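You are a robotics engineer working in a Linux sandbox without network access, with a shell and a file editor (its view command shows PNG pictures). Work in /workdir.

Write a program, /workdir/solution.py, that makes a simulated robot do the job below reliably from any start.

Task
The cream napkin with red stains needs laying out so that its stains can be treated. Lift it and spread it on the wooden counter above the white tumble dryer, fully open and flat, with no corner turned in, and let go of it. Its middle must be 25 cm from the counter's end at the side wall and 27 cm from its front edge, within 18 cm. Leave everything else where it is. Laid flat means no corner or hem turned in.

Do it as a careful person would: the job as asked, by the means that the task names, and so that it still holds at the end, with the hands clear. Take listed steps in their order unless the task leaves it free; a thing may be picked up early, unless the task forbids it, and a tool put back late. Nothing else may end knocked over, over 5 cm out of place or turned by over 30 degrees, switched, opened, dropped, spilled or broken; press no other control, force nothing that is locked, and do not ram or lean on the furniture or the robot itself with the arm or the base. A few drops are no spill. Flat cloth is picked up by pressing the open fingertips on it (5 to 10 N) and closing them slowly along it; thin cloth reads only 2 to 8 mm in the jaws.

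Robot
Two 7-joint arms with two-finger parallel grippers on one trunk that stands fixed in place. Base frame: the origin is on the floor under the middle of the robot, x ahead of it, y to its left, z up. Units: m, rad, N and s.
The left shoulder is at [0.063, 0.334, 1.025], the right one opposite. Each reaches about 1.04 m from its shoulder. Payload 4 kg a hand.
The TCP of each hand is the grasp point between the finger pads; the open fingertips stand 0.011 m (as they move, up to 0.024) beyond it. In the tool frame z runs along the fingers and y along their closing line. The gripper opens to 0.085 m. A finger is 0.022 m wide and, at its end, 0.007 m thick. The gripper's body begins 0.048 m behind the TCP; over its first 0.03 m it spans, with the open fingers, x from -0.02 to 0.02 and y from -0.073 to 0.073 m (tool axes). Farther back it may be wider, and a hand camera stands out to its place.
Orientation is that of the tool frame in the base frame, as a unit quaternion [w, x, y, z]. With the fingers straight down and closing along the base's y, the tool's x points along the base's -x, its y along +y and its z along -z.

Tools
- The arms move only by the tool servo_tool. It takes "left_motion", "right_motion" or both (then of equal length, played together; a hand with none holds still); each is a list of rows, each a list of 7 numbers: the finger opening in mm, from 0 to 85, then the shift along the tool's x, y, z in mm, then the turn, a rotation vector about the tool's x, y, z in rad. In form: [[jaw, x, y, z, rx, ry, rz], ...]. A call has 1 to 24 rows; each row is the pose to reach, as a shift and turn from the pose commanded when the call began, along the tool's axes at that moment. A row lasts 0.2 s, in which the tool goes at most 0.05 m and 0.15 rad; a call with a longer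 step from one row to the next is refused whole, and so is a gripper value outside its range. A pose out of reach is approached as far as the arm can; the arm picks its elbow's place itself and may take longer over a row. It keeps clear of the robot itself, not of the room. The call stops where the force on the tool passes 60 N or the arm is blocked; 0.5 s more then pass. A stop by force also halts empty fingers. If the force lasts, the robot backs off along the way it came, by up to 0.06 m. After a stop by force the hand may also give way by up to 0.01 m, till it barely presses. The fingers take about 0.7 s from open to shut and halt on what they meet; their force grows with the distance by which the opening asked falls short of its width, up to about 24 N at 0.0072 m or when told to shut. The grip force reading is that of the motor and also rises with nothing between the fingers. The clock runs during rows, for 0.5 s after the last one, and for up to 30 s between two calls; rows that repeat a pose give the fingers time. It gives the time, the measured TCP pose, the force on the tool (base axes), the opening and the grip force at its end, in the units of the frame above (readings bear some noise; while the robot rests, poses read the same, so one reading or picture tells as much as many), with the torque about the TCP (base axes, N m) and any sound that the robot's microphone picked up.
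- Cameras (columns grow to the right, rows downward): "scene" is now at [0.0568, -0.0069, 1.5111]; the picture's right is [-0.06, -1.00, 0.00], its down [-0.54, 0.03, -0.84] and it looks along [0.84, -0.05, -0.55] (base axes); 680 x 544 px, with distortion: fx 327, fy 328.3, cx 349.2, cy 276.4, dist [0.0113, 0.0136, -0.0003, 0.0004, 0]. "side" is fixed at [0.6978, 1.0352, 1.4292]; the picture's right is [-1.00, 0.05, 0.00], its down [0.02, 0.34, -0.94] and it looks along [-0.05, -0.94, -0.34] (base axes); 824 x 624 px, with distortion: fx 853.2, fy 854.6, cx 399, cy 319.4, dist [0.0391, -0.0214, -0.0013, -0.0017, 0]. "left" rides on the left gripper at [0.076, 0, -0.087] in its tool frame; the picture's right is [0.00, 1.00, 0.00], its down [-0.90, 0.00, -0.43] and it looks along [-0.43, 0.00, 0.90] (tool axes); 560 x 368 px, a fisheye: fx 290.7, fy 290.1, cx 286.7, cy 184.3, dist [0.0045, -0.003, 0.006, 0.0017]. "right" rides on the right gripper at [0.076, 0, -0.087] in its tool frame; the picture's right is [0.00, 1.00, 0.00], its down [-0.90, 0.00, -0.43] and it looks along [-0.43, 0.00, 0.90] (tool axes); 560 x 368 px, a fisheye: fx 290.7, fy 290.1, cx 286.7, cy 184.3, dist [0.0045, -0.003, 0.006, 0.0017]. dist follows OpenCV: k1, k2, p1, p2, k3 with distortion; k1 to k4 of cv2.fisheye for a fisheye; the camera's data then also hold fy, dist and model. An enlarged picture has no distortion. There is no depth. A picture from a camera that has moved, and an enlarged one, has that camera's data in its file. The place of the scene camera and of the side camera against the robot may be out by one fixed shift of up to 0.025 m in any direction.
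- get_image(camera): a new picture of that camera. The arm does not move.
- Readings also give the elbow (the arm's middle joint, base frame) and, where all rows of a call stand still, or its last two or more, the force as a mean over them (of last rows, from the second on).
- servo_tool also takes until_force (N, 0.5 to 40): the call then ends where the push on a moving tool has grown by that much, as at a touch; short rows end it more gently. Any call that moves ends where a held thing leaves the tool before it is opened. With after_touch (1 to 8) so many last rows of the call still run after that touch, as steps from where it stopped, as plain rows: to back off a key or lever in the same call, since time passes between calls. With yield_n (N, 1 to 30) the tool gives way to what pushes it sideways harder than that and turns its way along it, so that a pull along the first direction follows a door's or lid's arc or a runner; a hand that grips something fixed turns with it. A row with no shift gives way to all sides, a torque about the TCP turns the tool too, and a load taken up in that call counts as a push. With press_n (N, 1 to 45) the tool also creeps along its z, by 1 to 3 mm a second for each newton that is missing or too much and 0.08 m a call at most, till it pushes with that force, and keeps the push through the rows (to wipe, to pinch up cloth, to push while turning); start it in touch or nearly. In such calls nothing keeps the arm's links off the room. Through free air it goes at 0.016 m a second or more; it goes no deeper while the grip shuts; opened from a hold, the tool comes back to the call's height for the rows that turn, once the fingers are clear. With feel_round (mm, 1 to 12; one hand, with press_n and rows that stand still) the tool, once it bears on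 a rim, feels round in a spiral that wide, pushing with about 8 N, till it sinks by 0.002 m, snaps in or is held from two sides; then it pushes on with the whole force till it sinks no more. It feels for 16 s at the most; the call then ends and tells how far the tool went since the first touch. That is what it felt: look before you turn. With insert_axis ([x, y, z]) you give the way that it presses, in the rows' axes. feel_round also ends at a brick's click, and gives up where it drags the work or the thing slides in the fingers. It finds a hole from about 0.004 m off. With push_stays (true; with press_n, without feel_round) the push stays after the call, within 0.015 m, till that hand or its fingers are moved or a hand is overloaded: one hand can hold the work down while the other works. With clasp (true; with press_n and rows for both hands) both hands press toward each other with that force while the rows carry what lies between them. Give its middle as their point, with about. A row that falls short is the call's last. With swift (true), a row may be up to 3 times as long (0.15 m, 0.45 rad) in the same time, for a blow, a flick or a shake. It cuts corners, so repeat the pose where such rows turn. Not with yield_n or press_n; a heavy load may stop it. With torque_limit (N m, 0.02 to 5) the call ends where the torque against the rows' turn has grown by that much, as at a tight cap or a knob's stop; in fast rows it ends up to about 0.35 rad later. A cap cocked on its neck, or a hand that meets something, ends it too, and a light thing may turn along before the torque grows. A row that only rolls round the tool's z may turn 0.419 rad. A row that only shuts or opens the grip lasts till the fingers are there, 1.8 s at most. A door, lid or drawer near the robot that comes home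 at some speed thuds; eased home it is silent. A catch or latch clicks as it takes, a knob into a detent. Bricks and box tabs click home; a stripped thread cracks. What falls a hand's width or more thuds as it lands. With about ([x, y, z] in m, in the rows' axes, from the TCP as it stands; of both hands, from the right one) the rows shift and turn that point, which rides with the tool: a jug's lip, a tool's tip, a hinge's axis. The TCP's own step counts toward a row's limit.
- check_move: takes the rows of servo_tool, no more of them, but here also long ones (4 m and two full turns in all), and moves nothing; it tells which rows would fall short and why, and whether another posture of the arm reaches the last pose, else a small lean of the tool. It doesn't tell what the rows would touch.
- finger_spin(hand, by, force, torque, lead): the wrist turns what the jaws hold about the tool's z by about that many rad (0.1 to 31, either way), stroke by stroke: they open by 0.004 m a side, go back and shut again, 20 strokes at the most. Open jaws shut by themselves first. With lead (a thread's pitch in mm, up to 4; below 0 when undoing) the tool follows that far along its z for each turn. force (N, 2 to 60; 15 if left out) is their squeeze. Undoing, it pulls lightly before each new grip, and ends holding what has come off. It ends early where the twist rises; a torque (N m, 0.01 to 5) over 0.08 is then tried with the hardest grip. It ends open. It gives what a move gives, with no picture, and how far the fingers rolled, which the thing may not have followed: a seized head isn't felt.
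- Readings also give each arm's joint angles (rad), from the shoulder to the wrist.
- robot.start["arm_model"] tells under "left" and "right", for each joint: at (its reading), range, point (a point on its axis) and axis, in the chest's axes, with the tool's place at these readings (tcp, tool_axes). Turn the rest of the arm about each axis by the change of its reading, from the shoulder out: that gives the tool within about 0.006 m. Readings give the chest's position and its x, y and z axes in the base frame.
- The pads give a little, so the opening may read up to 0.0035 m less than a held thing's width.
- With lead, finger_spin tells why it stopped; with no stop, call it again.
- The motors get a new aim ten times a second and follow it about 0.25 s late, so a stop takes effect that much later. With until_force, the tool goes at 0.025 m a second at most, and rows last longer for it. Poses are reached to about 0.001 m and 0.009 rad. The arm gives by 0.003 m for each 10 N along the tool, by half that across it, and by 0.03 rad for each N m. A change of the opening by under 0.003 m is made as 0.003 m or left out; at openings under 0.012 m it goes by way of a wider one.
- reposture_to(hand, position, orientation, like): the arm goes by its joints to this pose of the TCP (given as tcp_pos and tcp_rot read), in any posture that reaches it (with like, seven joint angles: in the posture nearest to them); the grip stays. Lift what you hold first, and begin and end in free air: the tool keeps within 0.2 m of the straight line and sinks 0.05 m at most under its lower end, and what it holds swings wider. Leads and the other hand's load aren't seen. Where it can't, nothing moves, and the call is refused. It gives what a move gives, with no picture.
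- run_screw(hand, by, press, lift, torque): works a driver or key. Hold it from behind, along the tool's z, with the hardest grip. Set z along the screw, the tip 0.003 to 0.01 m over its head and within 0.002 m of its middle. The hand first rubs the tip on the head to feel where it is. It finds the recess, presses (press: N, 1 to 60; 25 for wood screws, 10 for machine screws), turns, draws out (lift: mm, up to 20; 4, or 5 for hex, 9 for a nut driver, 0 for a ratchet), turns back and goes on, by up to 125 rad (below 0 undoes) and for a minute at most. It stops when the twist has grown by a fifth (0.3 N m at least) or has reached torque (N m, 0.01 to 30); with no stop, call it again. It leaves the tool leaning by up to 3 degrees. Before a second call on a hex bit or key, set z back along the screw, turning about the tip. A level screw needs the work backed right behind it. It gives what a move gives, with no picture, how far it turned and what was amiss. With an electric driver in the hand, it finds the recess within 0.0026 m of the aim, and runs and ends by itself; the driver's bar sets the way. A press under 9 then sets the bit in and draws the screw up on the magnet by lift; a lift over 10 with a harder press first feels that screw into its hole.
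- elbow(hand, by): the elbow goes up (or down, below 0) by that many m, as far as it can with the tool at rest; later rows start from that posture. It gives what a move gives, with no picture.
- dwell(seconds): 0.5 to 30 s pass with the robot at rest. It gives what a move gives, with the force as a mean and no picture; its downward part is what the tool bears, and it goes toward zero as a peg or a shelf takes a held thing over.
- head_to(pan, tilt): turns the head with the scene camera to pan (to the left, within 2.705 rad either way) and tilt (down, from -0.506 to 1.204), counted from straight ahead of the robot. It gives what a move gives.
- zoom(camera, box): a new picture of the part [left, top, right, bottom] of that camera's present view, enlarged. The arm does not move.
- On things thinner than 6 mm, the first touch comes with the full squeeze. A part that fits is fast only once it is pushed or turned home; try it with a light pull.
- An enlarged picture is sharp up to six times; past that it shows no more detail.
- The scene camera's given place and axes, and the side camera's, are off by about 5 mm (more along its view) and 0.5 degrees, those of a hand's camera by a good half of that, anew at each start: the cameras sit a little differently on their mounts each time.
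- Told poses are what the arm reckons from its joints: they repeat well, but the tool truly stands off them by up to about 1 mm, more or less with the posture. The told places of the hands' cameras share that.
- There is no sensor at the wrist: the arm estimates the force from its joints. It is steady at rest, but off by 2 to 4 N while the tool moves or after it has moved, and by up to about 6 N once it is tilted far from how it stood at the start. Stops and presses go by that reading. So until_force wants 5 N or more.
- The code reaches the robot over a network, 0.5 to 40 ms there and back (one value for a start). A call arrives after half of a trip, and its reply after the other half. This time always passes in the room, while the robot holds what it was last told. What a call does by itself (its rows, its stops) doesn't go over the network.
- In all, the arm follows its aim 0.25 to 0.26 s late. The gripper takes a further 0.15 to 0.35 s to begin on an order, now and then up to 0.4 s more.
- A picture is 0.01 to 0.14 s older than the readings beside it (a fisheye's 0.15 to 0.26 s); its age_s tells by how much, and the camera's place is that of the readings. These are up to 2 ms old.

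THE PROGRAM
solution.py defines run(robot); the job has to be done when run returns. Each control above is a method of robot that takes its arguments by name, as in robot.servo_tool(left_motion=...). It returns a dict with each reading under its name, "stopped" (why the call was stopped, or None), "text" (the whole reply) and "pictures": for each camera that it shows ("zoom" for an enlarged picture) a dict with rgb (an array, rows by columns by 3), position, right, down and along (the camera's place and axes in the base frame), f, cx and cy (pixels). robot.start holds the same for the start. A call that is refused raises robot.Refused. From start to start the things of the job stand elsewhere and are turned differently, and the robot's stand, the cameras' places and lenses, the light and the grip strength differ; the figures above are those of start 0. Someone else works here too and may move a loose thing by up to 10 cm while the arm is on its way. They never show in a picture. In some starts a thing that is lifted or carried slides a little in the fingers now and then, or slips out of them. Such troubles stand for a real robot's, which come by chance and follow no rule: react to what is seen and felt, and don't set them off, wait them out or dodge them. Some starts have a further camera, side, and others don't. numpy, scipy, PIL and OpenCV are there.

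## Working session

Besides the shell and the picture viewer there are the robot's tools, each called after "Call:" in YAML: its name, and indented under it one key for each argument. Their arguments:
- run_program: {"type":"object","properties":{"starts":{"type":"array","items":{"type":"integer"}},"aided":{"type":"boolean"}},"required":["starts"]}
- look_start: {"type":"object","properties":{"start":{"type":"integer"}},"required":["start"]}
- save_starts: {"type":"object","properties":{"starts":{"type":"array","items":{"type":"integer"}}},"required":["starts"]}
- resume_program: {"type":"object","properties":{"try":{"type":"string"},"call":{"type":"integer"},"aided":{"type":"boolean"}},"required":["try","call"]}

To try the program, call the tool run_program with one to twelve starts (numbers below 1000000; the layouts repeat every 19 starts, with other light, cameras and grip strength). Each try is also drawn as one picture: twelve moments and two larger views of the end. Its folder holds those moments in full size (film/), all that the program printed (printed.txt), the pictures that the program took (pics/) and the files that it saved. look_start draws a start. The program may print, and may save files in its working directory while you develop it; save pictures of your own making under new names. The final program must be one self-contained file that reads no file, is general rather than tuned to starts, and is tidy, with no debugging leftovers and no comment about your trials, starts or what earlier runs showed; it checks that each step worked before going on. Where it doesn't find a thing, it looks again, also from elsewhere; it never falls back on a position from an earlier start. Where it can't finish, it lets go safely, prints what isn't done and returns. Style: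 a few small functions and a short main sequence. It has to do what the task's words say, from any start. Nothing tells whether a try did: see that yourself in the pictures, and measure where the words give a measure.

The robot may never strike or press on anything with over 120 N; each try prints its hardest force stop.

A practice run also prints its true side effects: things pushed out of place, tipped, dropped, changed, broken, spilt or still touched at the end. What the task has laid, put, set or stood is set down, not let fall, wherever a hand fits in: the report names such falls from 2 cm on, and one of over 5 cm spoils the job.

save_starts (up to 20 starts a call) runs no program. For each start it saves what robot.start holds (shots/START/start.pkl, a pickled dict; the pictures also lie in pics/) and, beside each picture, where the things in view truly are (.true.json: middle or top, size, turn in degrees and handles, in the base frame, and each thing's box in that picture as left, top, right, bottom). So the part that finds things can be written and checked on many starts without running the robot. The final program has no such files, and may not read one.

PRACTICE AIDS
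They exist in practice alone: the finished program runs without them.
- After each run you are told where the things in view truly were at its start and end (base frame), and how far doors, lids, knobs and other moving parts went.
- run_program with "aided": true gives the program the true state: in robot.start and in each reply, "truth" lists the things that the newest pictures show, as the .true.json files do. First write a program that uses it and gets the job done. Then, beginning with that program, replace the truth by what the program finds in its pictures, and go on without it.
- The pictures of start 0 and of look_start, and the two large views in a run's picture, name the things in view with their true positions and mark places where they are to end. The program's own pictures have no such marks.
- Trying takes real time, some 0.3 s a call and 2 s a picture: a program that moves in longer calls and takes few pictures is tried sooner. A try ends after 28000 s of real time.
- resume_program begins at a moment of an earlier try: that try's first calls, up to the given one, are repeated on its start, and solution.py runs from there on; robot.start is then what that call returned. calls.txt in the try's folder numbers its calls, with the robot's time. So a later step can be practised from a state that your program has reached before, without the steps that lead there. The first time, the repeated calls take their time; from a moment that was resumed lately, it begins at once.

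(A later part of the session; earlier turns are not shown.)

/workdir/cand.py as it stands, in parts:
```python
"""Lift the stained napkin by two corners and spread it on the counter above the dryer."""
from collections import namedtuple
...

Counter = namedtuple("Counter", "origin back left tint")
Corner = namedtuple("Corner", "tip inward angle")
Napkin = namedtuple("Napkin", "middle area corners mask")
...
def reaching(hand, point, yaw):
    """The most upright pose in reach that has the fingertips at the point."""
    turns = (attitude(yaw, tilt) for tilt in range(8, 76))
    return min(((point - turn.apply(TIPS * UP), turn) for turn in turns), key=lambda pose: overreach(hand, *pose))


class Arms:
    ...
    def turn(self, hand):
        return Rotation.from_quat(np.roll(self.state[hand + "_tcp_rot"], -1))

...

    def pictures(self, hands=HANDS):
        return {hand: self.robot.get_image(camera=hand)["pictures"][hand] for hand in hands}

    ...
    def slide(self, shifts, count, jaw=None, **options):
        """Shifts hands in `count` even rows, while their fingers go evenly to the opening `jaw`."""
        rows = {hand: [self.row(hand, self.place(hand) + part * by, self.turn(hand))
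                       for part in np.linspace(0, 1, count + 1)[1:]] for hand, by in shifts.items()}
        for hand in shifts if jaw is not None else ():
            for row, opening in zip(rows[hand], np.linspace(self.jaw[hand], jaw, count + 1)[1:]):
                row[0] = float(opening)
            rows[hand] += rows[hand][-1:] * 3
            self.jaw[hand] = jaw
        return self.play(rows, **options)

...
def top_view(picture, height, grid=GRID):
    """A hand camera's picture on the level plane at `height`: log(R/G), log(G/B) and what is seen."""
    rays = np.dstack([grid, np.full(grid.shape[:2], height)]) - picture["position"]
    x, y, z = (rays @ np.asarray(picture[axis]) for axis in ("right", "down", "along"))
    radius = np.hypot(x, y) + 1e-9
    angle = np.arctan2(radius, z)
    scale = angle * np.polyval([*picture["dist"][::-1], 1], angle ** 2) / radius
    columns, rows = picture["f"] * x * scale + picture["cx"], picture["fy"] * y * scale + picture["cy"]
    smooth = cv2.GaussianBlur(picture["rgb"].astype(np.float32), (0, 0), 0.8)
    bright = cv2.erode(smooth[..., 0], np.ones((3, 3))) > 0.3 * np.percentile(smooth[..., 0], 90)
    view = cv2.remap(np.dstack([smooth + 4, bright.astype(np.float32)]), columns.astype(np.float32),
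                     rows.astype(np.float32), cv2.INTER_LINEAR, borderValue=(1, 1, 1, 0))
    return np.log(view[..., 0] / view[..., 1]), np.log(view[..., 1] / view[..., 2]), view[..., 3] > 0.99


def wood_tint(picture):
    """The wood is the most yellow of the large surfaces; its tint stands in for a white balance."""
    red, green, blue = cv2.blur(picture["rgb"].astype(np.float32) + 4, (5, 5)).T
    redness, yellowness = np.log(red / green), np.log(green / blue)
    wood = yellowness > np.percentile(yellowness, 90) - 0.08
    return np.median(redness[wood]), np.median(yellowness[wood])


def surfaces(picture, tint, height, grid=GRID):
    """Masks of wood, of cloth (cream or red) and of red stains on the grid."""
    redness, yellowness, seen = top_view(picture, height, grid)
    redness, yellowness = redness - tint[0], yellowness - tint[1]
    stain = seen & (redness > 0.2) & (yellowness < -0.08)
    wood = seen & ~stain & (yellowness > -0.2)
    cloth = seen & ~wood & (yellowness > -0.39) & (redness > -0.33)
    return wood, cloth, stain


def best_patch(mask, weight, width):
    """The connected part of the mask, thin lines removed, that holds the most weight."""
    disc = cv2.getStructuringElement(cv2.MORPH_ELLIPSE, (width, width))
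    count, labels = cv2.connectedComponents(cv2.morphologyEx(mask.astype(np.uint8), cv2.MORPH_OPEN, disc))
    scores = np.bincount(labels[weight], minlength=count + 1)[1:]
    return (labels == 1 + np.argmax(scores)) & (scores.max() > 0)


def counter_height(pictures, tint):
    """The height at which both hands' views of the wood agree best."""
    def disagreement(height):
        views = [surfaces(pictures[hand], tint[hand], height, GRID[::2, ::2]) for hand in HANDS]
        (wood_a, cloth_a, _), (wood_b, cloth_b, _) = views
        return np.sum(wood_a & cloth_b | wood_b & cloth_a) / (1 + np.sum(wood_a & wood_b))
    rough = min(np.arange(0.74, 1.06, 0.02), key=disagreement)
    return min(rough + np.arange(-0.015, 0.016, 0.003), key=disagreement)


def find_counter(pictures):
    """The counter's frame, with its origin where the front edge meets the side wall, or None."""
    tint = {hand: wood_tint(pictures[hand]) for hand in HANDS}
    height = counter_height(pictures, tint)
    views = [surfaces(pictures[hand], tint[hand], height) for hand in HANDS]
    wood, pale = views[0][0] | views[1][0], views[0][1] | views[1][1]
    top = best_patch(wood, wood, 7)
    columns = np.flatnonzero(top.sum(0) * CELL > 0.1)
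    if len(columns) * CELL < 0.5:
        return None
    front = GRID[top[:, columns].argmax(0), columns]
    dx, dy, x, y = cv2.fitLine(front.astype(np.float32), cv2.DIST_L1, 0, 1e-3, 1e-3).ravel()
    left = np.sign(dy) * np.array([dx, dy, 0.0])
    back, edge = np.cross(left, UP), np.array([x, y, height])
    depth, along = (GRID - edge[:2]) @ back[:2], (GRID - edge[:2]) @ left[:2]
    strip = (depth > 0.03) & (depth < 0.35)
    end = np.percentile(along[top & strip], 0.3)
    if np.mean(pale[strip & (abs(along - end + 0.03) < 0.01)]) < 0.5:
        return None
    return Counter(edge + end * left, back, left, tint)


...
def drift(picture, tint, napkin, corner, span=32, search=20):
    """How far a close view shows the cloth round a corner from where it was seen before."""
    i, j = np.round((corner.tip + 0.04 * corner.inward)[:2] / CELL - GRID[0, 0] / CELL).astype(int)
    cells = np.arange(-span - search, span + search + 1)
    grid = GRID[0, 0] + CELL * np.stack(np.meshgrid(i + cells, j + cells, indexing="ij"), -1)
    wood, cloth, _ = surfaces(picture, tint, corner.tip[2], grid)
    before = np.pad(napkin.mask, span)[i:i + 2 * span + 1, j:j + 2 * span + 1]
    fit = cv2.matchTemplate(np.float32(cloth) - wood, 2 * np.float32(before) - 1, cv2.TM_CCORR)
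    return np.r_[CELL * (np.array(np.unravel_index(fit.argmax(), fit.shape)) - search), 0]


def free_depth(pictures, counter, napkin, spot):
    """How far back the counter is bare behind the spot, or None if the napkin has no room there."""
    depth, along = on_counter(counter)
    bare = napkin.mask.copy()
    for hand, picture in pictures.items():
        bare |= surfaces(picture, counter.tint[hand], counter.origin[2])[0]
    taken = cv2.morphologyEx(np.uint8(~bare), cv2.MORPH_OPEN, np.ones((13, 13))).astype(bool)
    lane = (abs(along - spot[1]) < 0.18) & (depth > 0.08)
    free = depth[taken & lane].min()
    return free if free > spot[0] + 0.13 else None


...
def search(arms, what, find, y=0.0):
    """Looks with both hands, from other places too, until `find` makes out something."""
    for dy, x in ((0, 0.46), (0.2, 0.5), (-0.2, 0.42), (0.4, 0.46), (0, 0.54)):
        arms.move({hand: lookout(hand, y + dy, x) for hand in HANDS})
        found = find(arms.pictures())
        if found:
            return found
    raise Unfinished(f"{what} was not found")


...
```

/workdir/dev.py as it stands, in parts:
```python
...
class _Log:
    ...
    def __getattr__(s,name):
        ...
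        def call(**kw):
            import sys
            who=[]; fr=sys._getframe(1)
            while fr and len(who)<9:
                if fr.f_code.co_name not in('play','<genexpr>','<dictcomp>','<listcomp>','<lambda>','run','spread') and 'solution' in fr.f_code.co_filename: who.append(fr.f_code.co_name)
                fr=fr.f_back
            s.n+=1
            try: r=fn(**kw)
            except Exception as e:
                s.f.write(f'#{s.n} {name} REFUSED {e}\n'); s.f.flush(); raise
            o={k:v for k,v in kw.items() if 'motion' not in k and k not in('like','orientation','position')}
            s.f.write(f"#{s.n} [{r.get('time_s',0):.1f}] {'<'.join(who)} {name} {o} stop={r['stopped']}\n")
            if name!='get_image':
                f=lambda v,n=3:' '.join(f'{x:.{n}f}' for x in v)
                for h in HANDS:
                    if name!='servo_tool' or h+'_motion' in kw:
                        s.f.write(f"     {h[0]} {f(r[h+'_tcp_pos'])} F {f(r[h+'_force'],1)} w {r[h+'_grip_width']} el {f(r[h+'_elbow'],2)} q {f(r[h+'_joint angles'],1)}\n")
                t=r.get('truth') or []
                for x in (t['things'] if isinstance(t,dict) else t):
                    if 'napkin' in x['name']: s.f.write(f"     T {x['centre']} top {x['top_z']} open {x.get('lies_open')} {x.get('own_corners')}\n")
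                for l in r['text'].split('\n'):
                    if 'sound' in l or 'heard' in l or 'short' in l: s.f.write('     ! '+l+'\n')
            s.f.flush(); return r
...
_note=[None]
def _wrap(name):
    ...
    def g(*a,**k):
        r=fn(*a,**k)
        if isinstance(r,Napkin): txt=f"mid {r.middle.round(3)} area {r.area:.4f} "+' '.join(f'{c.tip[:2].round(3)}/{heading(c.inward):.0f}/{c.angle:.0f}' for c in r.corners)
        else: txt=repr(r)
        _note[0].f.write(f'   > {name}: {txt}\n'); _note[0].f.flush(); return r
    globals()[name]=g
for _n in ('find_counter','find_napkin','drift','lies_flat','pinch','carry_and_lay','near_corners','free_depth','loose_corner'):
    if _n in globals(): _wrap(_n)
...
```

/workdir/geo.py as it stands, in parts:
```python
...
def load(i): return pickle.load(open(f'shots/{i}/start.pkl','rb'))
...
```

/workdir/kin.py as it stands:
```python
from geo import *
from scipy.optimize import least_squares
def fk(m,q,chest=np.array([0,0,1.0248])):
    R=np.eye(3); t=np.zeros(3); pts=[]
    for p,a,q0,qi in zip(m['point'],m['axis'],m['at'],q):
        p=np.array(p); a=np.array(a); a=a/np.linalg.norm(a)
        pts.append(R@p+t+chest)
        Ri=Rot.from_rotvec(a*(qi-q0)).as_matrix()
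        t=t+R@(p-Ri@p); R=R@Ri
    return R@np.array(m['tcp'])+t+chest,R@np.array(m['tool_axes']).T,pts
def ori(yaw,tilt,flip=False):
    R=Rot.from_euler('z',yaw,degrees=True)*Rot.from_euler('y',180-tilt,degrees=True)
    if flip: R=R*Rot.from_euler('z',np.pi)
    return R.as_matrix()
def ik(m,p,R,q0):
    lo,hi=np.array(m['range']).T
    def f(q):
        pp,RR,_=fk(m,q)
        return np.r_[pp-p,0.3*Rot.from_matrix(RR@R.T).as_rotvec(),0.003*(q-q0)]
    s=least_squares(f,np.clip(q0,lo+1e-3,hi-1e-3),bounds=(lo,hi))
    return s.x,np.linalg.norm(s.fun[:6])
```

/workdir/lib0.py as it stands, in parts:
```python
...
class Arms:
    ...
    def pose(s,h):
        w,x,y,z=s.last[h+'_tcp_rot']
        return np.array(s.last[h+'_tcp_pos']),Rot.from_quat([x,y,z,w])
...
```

```bash
cd /workdir; cat > main.py <<'E'
"""Lift the stained napkin by two corners and spread it on the counter above the dryer."""
from collections import namedtuple

import cv2
import numpy as np
from scipy.spatial.transform import Rotation

FROM_FRONT, FROM_WALL, TOLERANCE = 0.27, 0.25, 0.18
AIM = FROM_FRONT - 0.065, FROM_WALL + 0.045     # within the tolerance, and within the left arm's reach
ROUNDS = 8

HANDS = ("left", "right")
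SIDE = {"left": 1, "right": -1}
UP = np.array([0.0, 0.0, 1.0])
SHOULDER = {hand: np.array([0.063, 0.334 * SIDE[hand], 1.025]) for hand in HANDS}
WRIST_TO_TCP, TCP_TO_TIPS, WRIST_REACH = 0.31, 0.026, 0.71
INSET = 0.044       # from a corner to its pinch, along the bisector
PINCH_MM = 40       # opening of the fingers where they meet the cloth

CELL = 0.002
GRID = np.stack(np.meshgrid(np.arange(0.25, 1.3, CELL), np.arange(-0.9, 1.0, CELL), indexing="ij"), -1)

Counter = namedtuple("Counter", "origin back left tint")
Corner = namedtuple("Corner", "tip inward angle")
Napkin = namedtuple("Napkin", "middle size corners mask square")
Grip = namedtuple("Grip", "corners yaw way whole")      # way: 1 by the near edge, -1 by the far edge


class Unfinished(Exception):
    pass


def unit(vector):
    return vector / (np.linalg.norm(vector) + 1e-12)


def heading(vector):
    return np.degrees(np.arctan2(vector[1], vector[0]))


def to_base(counter, depth, along, height=0.0):
    return counter.origin + depth * counter.back + along * counter.left + height * UP


def to_counter(counter, points):
    """The points' distances from the front edge and from the side wall."""
    offsets = points[..., :2] - counter.origin[:2]
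    return offsets @ counter.back[:2], offsets @ counter.left[:2]


# ---------------------------------------------------------------- moving

def attitude(yaw, tilt):
    """The hand with its closing line level, its camera toward `yaw` and its fingers leaning that way."""
    return Rotation.from_euler("ZYZ", [yaw, 180 - tilt, 180], degrees=True)


def shoulder_to_wrist(hand, place, turn):
    return place - turn.apply(WRIST_TO_TCP * UP) - SHOULDER[hand]


def overreach(hand, place, turn):
    return max(0, np.linalg.norm(shoulder_to_wrist(hand, place, turn)) - WRIST_REACH)


def reaching(hand, point, yaw):
    """The most upright pose in reach that has the fingertips at the point."""
    turns = (attitude(yaw, tilt) for tilt in range(8, 76))
    poses = ((point - turn.apply(TCP_TO_TIPS * UP), turn) for turn in turns)
    return min(poses, key=lambda pose: overreach(hand, *pose))


class Arms:
    """Moves the hands through poses (place, turn) of the base frame and keeps the latest readings."""

    def __init__(self, robot):
        self.robot, self.state = robot, robot.start
        self.jaw = dict.fromkeys(HANDS, 85)

    def place(self, hand):
        return np.array(self.state[hand + "_tcp_pos"])

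    def turn(self, hand):
        return Rotation.from_quat(np.roll(self.state[hand + "_tcp_rot"], -1))

    def tips(self, hand):
        return self.place(hand) + self.turn(hand).apply(TCP_TO_TIPS * UP)

    def holding(self):
        return [hand for hand in HANDS if self.jaw[hand] == 0 and self.state[hand + "_grip_width"] > 0.001]

    def reached(self, poses):
        return all(np.linalg.norm(self.place(hand) - place) < 0.012 and (self.turn(hand).inv() * turn).magnitude() < 0.2
                   for hand, (place, turn) in poses.items())

    def pictures(self, hands=HANDS):
        return {hand: self.robot.get_image(camera=hand)["pictures"][hand] for hand in hands}

    def row(self, hand, place, turn):
        to_tool = self.turn(hand).inv()
        return [float(value) for value in (self.jaw[hand], *to_tool.apply(place - self.place(hand)) * 1000,
                                           *(to_tool * turn).as_rotvec())]

    def play(self, rows, **options):
        try:
            self.state = self.robot.servo_tool(**{hand + "_motion": rows[hand] for hand in rows}, **options)
        except self.robot.Refused:
            return False
        return not self.state["stopped"]

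    def move(self, *stages, step=0.02):
        """Each stage maps hands to poses. False if the motion was stopped or fell short."""
        last, path = {hand: (self.place(hand), self.turn(hand)) for hand in stages[0]}, []
        for stage in stages:
            legs = {h: (stage[h][0] - p, (r.inv() * stage[h][1]).as_rotvec()) for h, (p, r) in last.items()}
            count = 1 + int(max(max(np.linalg.norm(d) / step, np.linalg.norm(w) / 0.13) for d, w in legs.values()))
            path += [{h: (p + part * legs[h][0], r * Rotation.from_rotvec(part * legs[h][1]))
                      for h, (p, r) in last.items()} for part in np.linspace(0, 1, count + 1)[1:]]
            last = stage
        return all(self.play({hand: [self.row(hand, *poses[hand]) for poses in piece] for hand in last})
                   and self.reached(piece[-1]) for piece in (path[i:i + 24] for i in range(0, len(path), 24)))

    def slide(self, shifts, count, jaw=None, **options):
        """Shifts hands in `count` even rows, while their fingers go evenly to the opening `jaw`."""
        rows = {hand: [self.row(hand, self.place(hand) + part * by, self.turn(hand))
                       for part in np.linspace(0, 1, count + 1)[1:]] for hand, by in shifts.items()}
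        for hand in shifts if jaw is not None else ():
            for row, opening in zip(rows[hand], np.linspace(self.jaw[hand], jaw, count + 1)[1:]):
                row[0] = float(opening)
            rows[hand] += rows[hand][-1:] * 3
            self.jaw[hand] = jaw
        return self.play(rows, **options)

    def swing(self, hand, pose):
        """Takes an empty hand to the pose by the joints, with the elbow up and so clear of the wall."""
        if not self.reached({hand: pose}):
            bearing = -SIDE[hand] * np.radians(heading(shoulder_to_wrist(hand, *pose)))
            try:
                self.state = self.robot.reposture_to(hand=hand, position=pose[0].tolist(),
                                                     orientation=np.roll(pose[1].as_quat(), 1).tolist(),
                                                     like=[bearing + 0.15, 0.4, 0.25, 1.2, 0, 1.2, 0])
            except self.robot.Refused:
                self.move({hand: pose})
        return self.reached({hand: pose})


# ---------------------------------------------------------------- seeing

def top_view(picture, height, grid):
    """A hand camera's picture on the level plane at `height`: log(R/G), log(G/B) and what is seen."""
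    rays = np.dstack([grid, np.full(grid.shape[:2], height)]) - picture["position"]
    x, y, z = (rays @ np.asarray(picture[axis]) for axis in ("right", "down", "along"))
    radius = np.hypot(x, y) + 1e-9
    angle = np.arctan2(radius, z)
    scale = angle * np.polyval([*picture["dist"][::-1], 1], angle ** 2) / radius
    columns, rows = picture["f"] * x * scale + picture["cx"], picture["fy"] * y * scale + picture["cy"]
    smooth = cv2.GaussianBlur(picture["rgb"].astype(np.float32), (0, 0), 0.8)
    bright = cv2.erode(smooth[..., 0], np.ones((3, 3))) > 0.3 * np.percentile(smooth[..., 0], 90)
    view = cv2.remap(np.dstack([smooth + 4, bright.astype(np.float32)]), columns.astype(np.float32),
                     rows.astype(np.float32), cv2.INTER_LINEAR, borderValue=(1, 1, 1, 0))
    return np.log(view[..., 0] / view[..., 1]), np.log(view[..., 1] / view[..., 2]), view[..., 3] > 0.99


def wood_tint(picture):
    """The wood is the most yellow of the large surfaces; its tint stands in for a white balance."""
    red, green, blue = cv2.blur(picture["rgb"].astype(np.float32) + 4, (5, 5)).T
    redness, yellowness = np.log(red / green), np.log(green / blue)
    wood = yellowness > np.percentile(yellowness, 90) - 0.08
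    return np.median(redness[wood]), np.median(yellowness[wood])


def surfaces(picture, tint, height, grid=GRID):
    """Masks of wood, of cloth (cream or red) and of red stains on the grid."""
    redness, yellowness, seen = top_view(picture, height, grid)
    redness, yellowness = redness - tint[0], yellowness - tint[1]
    stain = seen & (redness > 0.2) & (yellowness < -0.08)
    wood = seen & ~stain & (yellowness > -0.2)
    cloth = seen & ~wood & (yellowness > -0.39) & (redness > -0.33)
    return wood, cloth, stain


def best_patch(mask, weight, width):
    """The connected part of the mask, thin lines removed, that holds the most weight."""
    disc = cv2.getStructuringElement(cv2.MORPH_ELLIPSE, (width, width))
    count, labels = cv2.connectedComponents(cv2.morphologyEx(np.uint8(mask), cv2.MORPH_OPEN, disc))
    scores = np.bincount(labels[weight], minlength=count + 1)[1:]
    return (labels == 1 + np.argmax(scores)) & (scores.max() > 0)


def counter_height(pictures, tint):
    """The height at which both hands' views of the wood agree best."""
    def disagreement(height):
        views = [surfaces(pictures[hand], tint[hand], height, GRID[::2, ::2]) for hand in HANDS]
        (wood_a, cloth_a, _), (wood_b, cloth_b, _) = views
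        return np.sum(wood_a & cloth_b | wood_b & cloth_a) / (1 + np.sum(wood_a & wood_b))
    rough = min(np.arange(0.74, 1.06, 0.02), key=disagreement)
    return min(rough + np.arange(-0.015, 0.016, 0.003), key=disagreement)


def find_counter(pictures):
    """The counter's frame, with its origin where the front edge meets the side wall, or None."""
    tint = {hand: wood_tint(pictures[hand]) for hand in HANDS}
    height = counter_height(pictures, tint)
    wood, pale, _ = np.any([surfaces(pictures[hand], tint[hand], height) for hand in HANDS], 0)
    top = best_patch(wood, wood, 7)
    columns = np.flatnonzero(top.sum(0) * CELL > 0.1)
    if len(columns) * CELL < 0.5:
        return None
    front = GRID[top[:, columns].argmax(0), columns]
    dx, dy, x, y = cv2.fitLine(front.astype(np.float32), cv2.DIST_L1, 0, 1e-3, 1e-3).ravel()
    left = np.sign(dy) * np.array([dx, dy, 0.0])
    counter = Counter(np.array([x, y, height]), np.cross(left, UP), left, tint)
    depth, along = to_counter(counter, GRID)
    strip = (depth > 0.03) & (depth < 0.35)
    end = np.percentile(along[top & strip], 0.3)
    wall_in_view = np.mean(pale[strip & (abs(along - end + 0.03) < 0.01)]) > 0.5
    return counter._replace(origin=to_base(counter, 0, end)) if wall_in_view else None


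def corners_of(mask, height, arm=0.04):
    """The sharp outward corners of the mask's outline, counter-clockwise."""
    cells = max(cv2.findContours(np.uint8(mask), cv2.RETR_EXTERNAL, cv2.CHAIN_APPROX_NONE)[0], key=len)[:, 0]
    ring = GRID[cells[:, 1], cells[:, 0]]
    length = np.r_[0, np.cumsum(np.linalg.norm(np.diff(ring, axis=0), axis=1))]
    marks, n = np.arange(0, length[-1], CELL), int(arm / CELL)
    outline = np.c_[np.interp(marks, length, ring[:, 0]), np.interp(marks, length, ring[:, 1]), 0 * marks + height]
    ahead = np.roll(outline, -n, 0) - np.roll(outline, -(n // 3), 0)
    behind = np.roll(outline, n, 0) - np.roll(outline, n // 3, 0)
    angles = np.degrees(np.arctan2(np.cross(ahead, behind)[:, 2], np.sum(ahead * behind, 1))) % 360
    chord = np.linalg.norm(np.roll(outline, n, 0) - np.roll(outline, -n, 0), axis=1) + 1e-6 * marks
    sharpest = chord == np.min([np.roll(chord, i) for i in range(-n, n + 1)], 0)
    return [Corner(outline[i], unit(unit(ahead[i]) + unit(behind[i])), angles[i])
            for i in np.flatnonzero(sharpest & (angles < 130))]


def is_square(corners, middle, size):
    """True if the outline has four equal sides and all four corners fully out."""
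    if len(corners) != 4:
        return False
    tips = np.array([corner.tip for corner in corners])
    sides = np.linalg.norm(tips - np.roll(tips, 1, 0), axis=1)
    spokes = np.linalg.norm(tips - middle, axis=1) * np.sqrt(2)
    return sides.min() > 0.94 * sides.max() and spokes.min() > 0.94 * size


def find_napkin(pictures, counter):
    """The stained cloth on the counter from the better view, or None. It is square if all clear views say so."""
    height, (depth, along) = counter.origin[2], to_counter(counter, GRID)
    views = []
    for hand, picture in pictures.items():
        wood, cloth, stain = surfaces(picture, counter.tint[hand], height)
        cloth &= (depth > 0.004) & (depth < 0.56) & (along > 0.004)
        mask = best_patch(cloth, stain & cloth, 5)
        size = np.sqrt(mask.sum()) * CELL
        if size > 0.07:
            middle, corners = np.r_[GRID[mask].mean(0), height], corners_of(mask, height)
            clear = wood[(cv2.dilate(np.uint8(mask), np.ones((7, 7))) > 0) & ~mask].mean()
            merit = clear - 0.3 * np.linalg.norm((middle - picture["position"])[:2])
            views.append((merit, clear, Napkin(middle, size, corners, mask, is_square(corners, middle, size))))
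    if not views:
        return None
    best = max(views, key=lambda view: view[0])[2]
    return best._replace(square=best.square and all(napkin.square for _, clear, napkin in views if clear > 0.95))


def free_depth(pictures, counter, napkin, lane):
    """How far back the counter is bare at this distance from the wall, or None if the napkin has no room."""
    depth, along = to_counter(counter, GRID)
    wood = np.any([surfaces(pictures[hand], counter.tint[hand], counter.origin[2])[0] for hand in HANDS], 0)
    taken = cv2.morphologyEx(np.uint8(~wood & ~napkin.mask), cv2.MORPH_OPEN, np.ones((15, 15))) > 0
    free = depth[taken & (abs(along - lane) < 0.18) & (depth > 0.1)].min(initial=1.0)
    return free if free > 0.35 else None


def drift(picture, tint, napkin, corner, span=32, search=20):
    """How far a close view shows the cloth round a corner from where it was seen before."""
    i, j = np.round(((corner.tip + INSET * corner.inward)[:2] - GRID[0, 0]) / CELL).astype(int)
    cells = np.arange(-span - search, span + search + 1)
    grid = GRID[0, 0] + CELL * np.stack(np.meshgrid(i + cells, j + cells, indexing="ij"), -1)
    wood, cloth, _ = surfaces(picture, tint, corner.tip[2], grid)
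    before = np.pad(napkin.mask, span)[i:i + 2 * span + 1, j:j + 2 * span + 1]
    fit = cv2.matchTemplate(np.float32(cloth) - wood, 2 * np.float32(before) - 1, cv2.TM_CCORR)
    return np.r_[CELL * (np.array(np.unravel_index(fit.argmax(), fit.shape)) - search), 0]


def look_for(arms, what, find, *known, y=0.0):
    """Looks with both hands, from other places too, until `find` makes out something."""
    for x, dy in ((0.46, 0), (0.5, 0.2), (0.45, -0.2), (0.46, 0.4), (0.54, 0)):
        for hand in HANDS if y + dy > 0 else HANDS[::-1]:
            arms.swing(hand, (np.array([x, np.clip(y + dy, -0.1, 0.25) + 0.2 * SIDE[hand], 1.25]), attitude(0, 42)))
        found = find(arms.pictures(), *known)
        if found:
            return found
    raise Unfinished(f"{what} was not found")


# ---------------------------------------------------------------- handling the cloth

def choose_grip(napkin, counter, side):
    """The ends of the edge that looks most like a whole hem, the near one if it can be; else one corner."""
    grips, clear_of_wall = [], to_counter(counter, napkin.middle)[1] > 0.45
    for a, b in zip(napkin.corners, napkin.corners[1:] + napkin.corners[:1]):
        across, length = unit(a.tip - b.tip) @ counter.left, np.linalg.norm(a.tip - b.tip) / side
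        flaw = abs(1 - length) + sum(max(0, abs(corner.angle - 80) - 10) for corner in (a, b)) / 100
        if length > 0.75 and across > 0.65:
            whole = flaw < 0.1 and napkin.size > 0.9 * side
            grips.append((flaw, Grip({"left": a, "right": b}, heading(a.tip - b.tip) - 90, 1, whole)))
        elif length > 0.75 and across < -0.65 and clear_of_wall:
            grips.append((flaw + 0.1, Grip({"left": b, "right": a}, heading(b.tip - a.tip) - 90, -1, False)))
    for corner in napkin.corners:
        hand, yaw = "left" if corner.inward[1] < 0 else "right", np.clip(heading(corner.inward), -50, 50)
        grips.append((10 + corner.angle / 100 - corner.inward[0], Grip({hand: corner}, yaw + 45 * SIDE[hand], 1, False)))
    if not grips:
        raise Unfinished("the napkin shows no corner to take")
    return min(grips, key=lambda entry: entry[0])[1]


def touch(arms, counter, napkin, grip):
    """Sets the open fingertips on the cloth inside each corner. False if it is not where it was seen."""
    def drifts():
        return {hand: drift(picture, counter.tint[hand], napkin, grip.corners[hand])
                for hand, picture in arms.pictures(spots).items()}

    spots = {hand: corner.tip + INSET * corner.inward for hand, corner in grip.corners.items()}
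    for hand in sorted(spots, key=lambda hand: -SIDE[hand] * napkin.middle[1]):
        if not arms.swing(hand, reaching(hand, spots[hand] + 0.06 * UP, grip.yaw - 45 * SIDE[hand])):
            return False
    seen = drifts()
    if max(map(np.linalg.norm, seen.values())) > 0.025:
        return False
    arms.slide({hand: spots[hand] + seen[hand] + 0.025 * UP - arms.tips(hand) for hand in spots}, 3, PINCH_MM)
    if any(arms.slide({hand: -0.075 * UP}, 22, until_force=5) for hand in spots):
        return False
    if grip.whole:
        counter.origin[2] = min(arms.tips(hand)[2] for hand in spots)
    return (abs(counter.origin[2] - napkin.middle[2]) < 0.012
            and all(np.linalg.norm(now - seen[hand]) < 0.018 for hand, now in drifts().items()))


def pinch(arms, hands):
    """Shuts the fingers slowly while they press on the cloth. True if all of them then hold it."""
    still = dict.fromkeys(hands, 0 * UP)
    arms.slide(still, 4, press_n=7)
    if not arms.slide(still, 12, 0, press_n=7):
        arms.slide(still, 4, 0, press_n=7)
    arms.slide(dict.fromkeys(hands, 0.03 * UP), 4)
    return set(arms.holding()) == set(hands)


def carry_and_lay(arms, counter, spot, way, side, free):
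    """Lifts the taut edge till the cloth hangs free, then draws it down so that the loose edge trails."""
    def stage(behind, along, height, right_yaw=10):
        places = {hand: to_base(counter, spot[0] + way * behind, along + SIDE[hand] * half, height) for hand in HANDS}
        return {hand: reaching(hand, places[hand], heading(counter.back) + yaw)
                for hand, yaw in zip(HANDS, (-43, right_yaw))}

    half = np.linalg.norm(arms.tips("left") - arms.tips("right")) / 2
    source, lane = to_counter(counter, (arms.tips("left") + arms.tips("right")) / 2)[1], spot[1]
    last = 0.065 - side / 2
    first = min(last + side + 0.03, free - 0.04 - spot[0] if way > 0 else spot[0] - 0.05)
    while first > 0 and any(overreach(hand, *pose) for hand, pose in stage(first, lane, side - 0.04).items()):
        first -= 0.005
    legs = [[stage(0, source, side - 0.01, np.interp(source, (0.35, 0.75), (10, 45)))],
            [stage(0, lane, side - 0.01), stage(first - 0.06, lane, side - 0.02), stage(first, lane, side - 0.04)],
            [stage(first - 0.005, lane, side - 0.055), stage(first - 0.1, lane, side - 0.1),
             stage(last + 0.02, lane, 0.04, 30), stage(last, lane, 0.025, 35), stage(last, lane, 0.003, 35)]]
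    return all(arms.move(*leg) and len(arms.holding()) == 2 for leg in legs)


def trail(arms, counter, hand, lane, side):
    """Draws a cloth that hangs from one hand out along the counter, so that it does not fall in a heap."""
    def stage(depth, outward, height):
        place = to_base(counter, depth, lane + SIDE[hand] * outward, height)
        return {hand: reaching(hand, place, heading(counter.back) - 35 * SIDE[hand])}

    other = HANDS[hand == "left"]
    arms.slide({other: 0.05 * SIDE[other] * counter.left - 0.1 * counter.back}, 4, 85)
    arms.swing(other, (np.array([0.46, 0.05 + 0.35 * SIDE[other], 1.25]), attitude(0, 42)))
    arms.move(stage(0.22, -0.1, 1.3 * side), stage(0.28, -0.19, 1.25 * side), stage(0.26, -0.12, 1.12 * side),
              stage(0.12, 0.2, 0.03))


def release(arms, counter, stroke=0.0):
    """Sets held corners down, opens the fingers on them and strokes them outward to take the folds out."""
    hands = arms.holding()
    if hands:
        arms.slide({hand: (counter.origin[2] + 0.003 - arms.tips(hand)[2]) * UP for hand in hands}, 12)
        arms.slide(dict.fromkeys(hands, 0 * UP), 4, press_n=4)
        arms.slide({hand: 0.004 * SIDE[hand] * counter.left for hand in hands}, 8, PINCH_MM - 4, press_n=4)
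        arms.slide({hand: 0.35 * abs(stroke) * SIDE[hand] * counter.left - stroke * counter.back for hand in hands},
                   10, press_n=4)
    low = [hand for hand in HANDS if arms.tips(hand)[2] < counter.origin[2] + 0.1]
    arms.slide({hand: 0.06 * UP * (hand in low) for hand in HANDS}, 4)
    arms.slide({hand: (0.04 * UP - 0.03 * counter.back) * (hand in low) for hand in HANDS}, 3, 85)


def lay_out(arms, counter, napkin, side):
    """One round. A napkin that shows no whole hem is first opened out in front of the robot."""
    grip = choose_grip(napkin, counter, side)
    ahead = to_counter(counter, np.zeros(3))[1] + 0.05
    spot = AIM if grip.whole else (0.235 - 0.035 * grip.way, ahead)
    free = look_for(arms, "room for the napkin", free_depth, counter, napkin, spot[1])
    if touch(arms, counter, napkin, grip) and pinch(arms, grip.corners):
        if len(grip.corners) == 2 and carry_and_lay(arms, counter, spot, grip.way, side, free):
            return release(arms, counter, 0.028 * grip.way)
        if len(arms.holding()) == 1:
            trail(arms, counter, arms.holding()[0], ahead, side)
    release(arms, counter)


def spread(arms):
    counter = look_for(arms, "the counter", find_counter)
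    napkin = look_for(arms, "the napkin", find_napkin, counter)
    side = napkin.size
    for _ in range(ROUNDS):
        lay_out(arms, counter, napkin, side)
        between_hands = (arms.place("left") + arms.place("right")) / 2
        napkin = look_for(arms, "the napkin", find_napkin, counter, y=between_hands[1])
        side = max(side, napkin.size)
        miss = np.linalg.norm(napkin.middle - to_base(counter, FROM_FRONT, FROM_WALL))
        if napkin.square and napkin.size > 0.9 * side and miss < TOLERANCE - 0.03:
            return miss
    raise Unfinished(f"the napkin does not lie flat in its place; its middle is {100 * miss:.0f} cm from it")


def run(robot):
    try:
        print(f"The napkin lies flat, its middle {100 * spread(Arms(robot)):.0f} cm from the place asked.")
    except Unfinished as reason:
        print(f"Not done: {reason}.")
E
python3 - <<'E'
s=open('dev.py').read()
s=s.replace("area {r.area:.4f}","size {r.size:.3f} sq {r.square}")
s=s.replace("('find_counter','find_napkin','drift','lies_flat','pinch','carry_and_lay','near_corners','free_depth','loose_corner')","('find_counter','find_napkin','drift','touch','pinch','carry_and_lay','choose_grip','free_depth')")
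s=s.replace("        else: txt=repr(r)","        elif isinstance(r,Grip): txt=f\"{ {h:c.tip[:2].round(3) for h,c in r.corners.items()} } yaw {r.yaw:.0f} way {r.way} whole {r.whole}\"\n        else: txt=repr(r)")
s=s.replace("        _note[0].f.write(f'   > {name}","""        if name=='find_napkin':
            import pickle
            _note[0].k+=1; pickle.dump((a[0],tuple(a[1]),_note[0].t),open(f'final{_note[0].k:02d}.pkl','wb'))
        _note[0].f.write(f'   > {name}""")
s=s.replace("s.n=0","s.n=0; s.k=0; s.t=None").replace("if 'napkin' in x['name']: s.f.write","if 'napkin' in x['name']: s.t=x; s.f.write").replace("'run','spread')","'run','spread','lay_out','g')")
open('dev.py','w').write(s)
E
cat > t_flat.py <<'E'
import sys,glob,pickle,numpy as np
import main
from main import *
from geo import loadpic
_sq=main.is_square
def sq(corners,middle,size):
    if len(corners)==4:
        tips=np.array([c.tip for c in corners]); sides=np.linalg.norm(tips-np.roll(tips,1,0),axis=1)
        O.append(f'{sides.min()/sides.max():.3f}/{np.linalg.norm(tips-middle,axis=1).min()*2**.5/size:.3f}')
    return _sq(corners,middle,size)
main.is_square=sq
L=[]
for f in sorted(sum((glob.glob(f'runs/{r}_*/final*.pkl') for r in sys.argv[1:]),[])):
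    pics,c,t=pickle.load(open(f,'rb')); c=Counter(*c); O=[]
    n=find_napkin(pics,c)
    L.append(f"{f[14:].replace('/final','.')[:-4]} {t and t['lies_open']} {t and t['top_z']} {int(n.square)} "+' '.join(O))
for i in range(0,len(L),2): print(' | '.join(l.ljust(44) for l in L[i:i+2]))
E
python3 t_flat.py 009 012; cat > t_post.py <<'E'
from kin import *
from main import *
s=load(0)
def post(h,pose):
    m=s['arm_model'][h]; b=-SIDE[h]*np.radians(heading(shoulder_to_wrist(h,*pose)))
    q,e=ik(m,pose[0],pose[1].as_matrix(),np.array([b+.15,.4,.25,1.2,0,1.2,0]))
    print(h,pose[0].round(2),q.round(1),round(e,4),'elbow',fk(m,q)[2][3].round(2))
for x,y in((.46,-.2),(.46,-.3),(.45,-.3),(.46,.05)): post('right',(np.array([x,y,1.25]),attitude(0,42)))
post('right',reaching('right',np.array([.62,-.28,.97]),48)); post('right',reaching('right',np.array([.56,-.4,.97]),40));post('right',reaching('right',np.array([.86,-.1,.97]),45))
E
python3 t_post.py
```

```text
21.0 0.91 0.925 0 0.803/0.860                | 21.1 0.99 0.921 1 0.990/0.977 0.978/0.981   
21.2 0.99 0.922 1 0.965/0.986 0.977/0.975    | 21.3 0.99 0.919 1 0.970/0.988 0.953/0.978   
38.0 0.99 0.917 1 0.957/0.974 0.982/0.970    | 38.1 0.99 0.919 1 0.968/0.968 0.978/0.975   
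38.2 0.99 0.92 1 0.977/0.979 0.963/0.970     | 38.3 0.98 0.924 1 0.970/0.978 0.956/0.972   
40.0 1.0 0.917 1 0.981/0.981 0.986/0.976     | 40.1 0.99 0.919 1 0.960/0.970 0.965/0.971   
40.2 0.99 0.919 1 0.987/0.960 0.963/0.969    | 40.3 0.98 0.923 1 0.947/0.969 0.966/0.969   
43.0 1.0 0.916 1 0.970/0.956 0.983/0.972     | 43.1 0.99 0.92 0 0.963/0.936 0.936/0.925    
43.2 0.99 0.924 0 0.942/0.925 0.919/0.897    | 43.3 0.98 0.924 0 0.976/0.914 0.906/0.902   
49.0 1.0 0.918 1 0.951/0.981 0.968/0.981     | 49.1 1.0 0.92 1 0.957/0.972 0.967/0.983     
49.2 0.96 0.923 0 0.855/0.868 0.870/0.895    | 49.3 0.97 0.924 0 0.895/0.905 0.877/0.904   
53.0 1.0 0.937 0 0.938/0.977 0.981/0.980     | 53.1 0.99 0.936 0 0.918/0.984 0.965/0.982   
53.2 1.0 0.937 1 0.957/0.980 0.956/0.962     | 53.3 0.99 0.937 1 0.982/0.979 0.973/0.972   
21.0 0.99 0.916 1 0.978/0.982 0.942/0.975    | 21.1 0.99 0.918 1 0.969/0.970 0.983/0.979   
53.0 1.0 0.915 1 0.969/0.960 0.987/0.977     | 53.1 1.0 0.918 1 0.957/0.967 0.977/0.979    
62.0 1.0 0.917 1 0.953/0.972 0.972/0.974     | 62.1 1.0 0.917 1 0.951/0.969 0.946/0.965    
68.0 1.0 0.918 1 0.963/0.977 0.977/0.974    
right [ 0.46 -0.2   1.25] [ 0.6 -0.2  0.   1.6  0.4  1.1 -0.7] 0.0001 elbow [-0.   -0.38  1.44]
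right [ 0.46 -0.3   1.25] [ 0.3 -0.3  0.1  1.7  0.2  1.  -0.2] 0.0001 elbow [-0.05 -0.36  1.43]
right [ 0.45 -0.3   1.25] [ 0.2 -0.3  0.1  1.7  0.2  1.  -0.2] 0.0001 elbow [-0.06 -0.37  1.43]
right [0.46 0.05 1.25] [ 1.5  0.3  0.6  1.1  0.4  1.3 -1. ] 0.0001 elbow [ 0.08 -0.21  1.43]
right [ 0.62 -0.28  1.  ] [ 0.   0.6 -0.   1.3 -0.1  1.2  0.8] 0.0 elbow [ 0.28 -0.34  1.38]
right [ 0.56 -0.4   1.  ] [-0.3  0.4 -0.1  1.5 -0.1  1.1  0.9] 0.0001 elbow [ 0.23 -0.38  1.41]
right [ 0.85 -0.11  0.99] [ 0.1  1.  -0.1  0.5 -0.3  1.1  0.7] 0.0001 elbow [ 0.42 -0.29  1.24]
```

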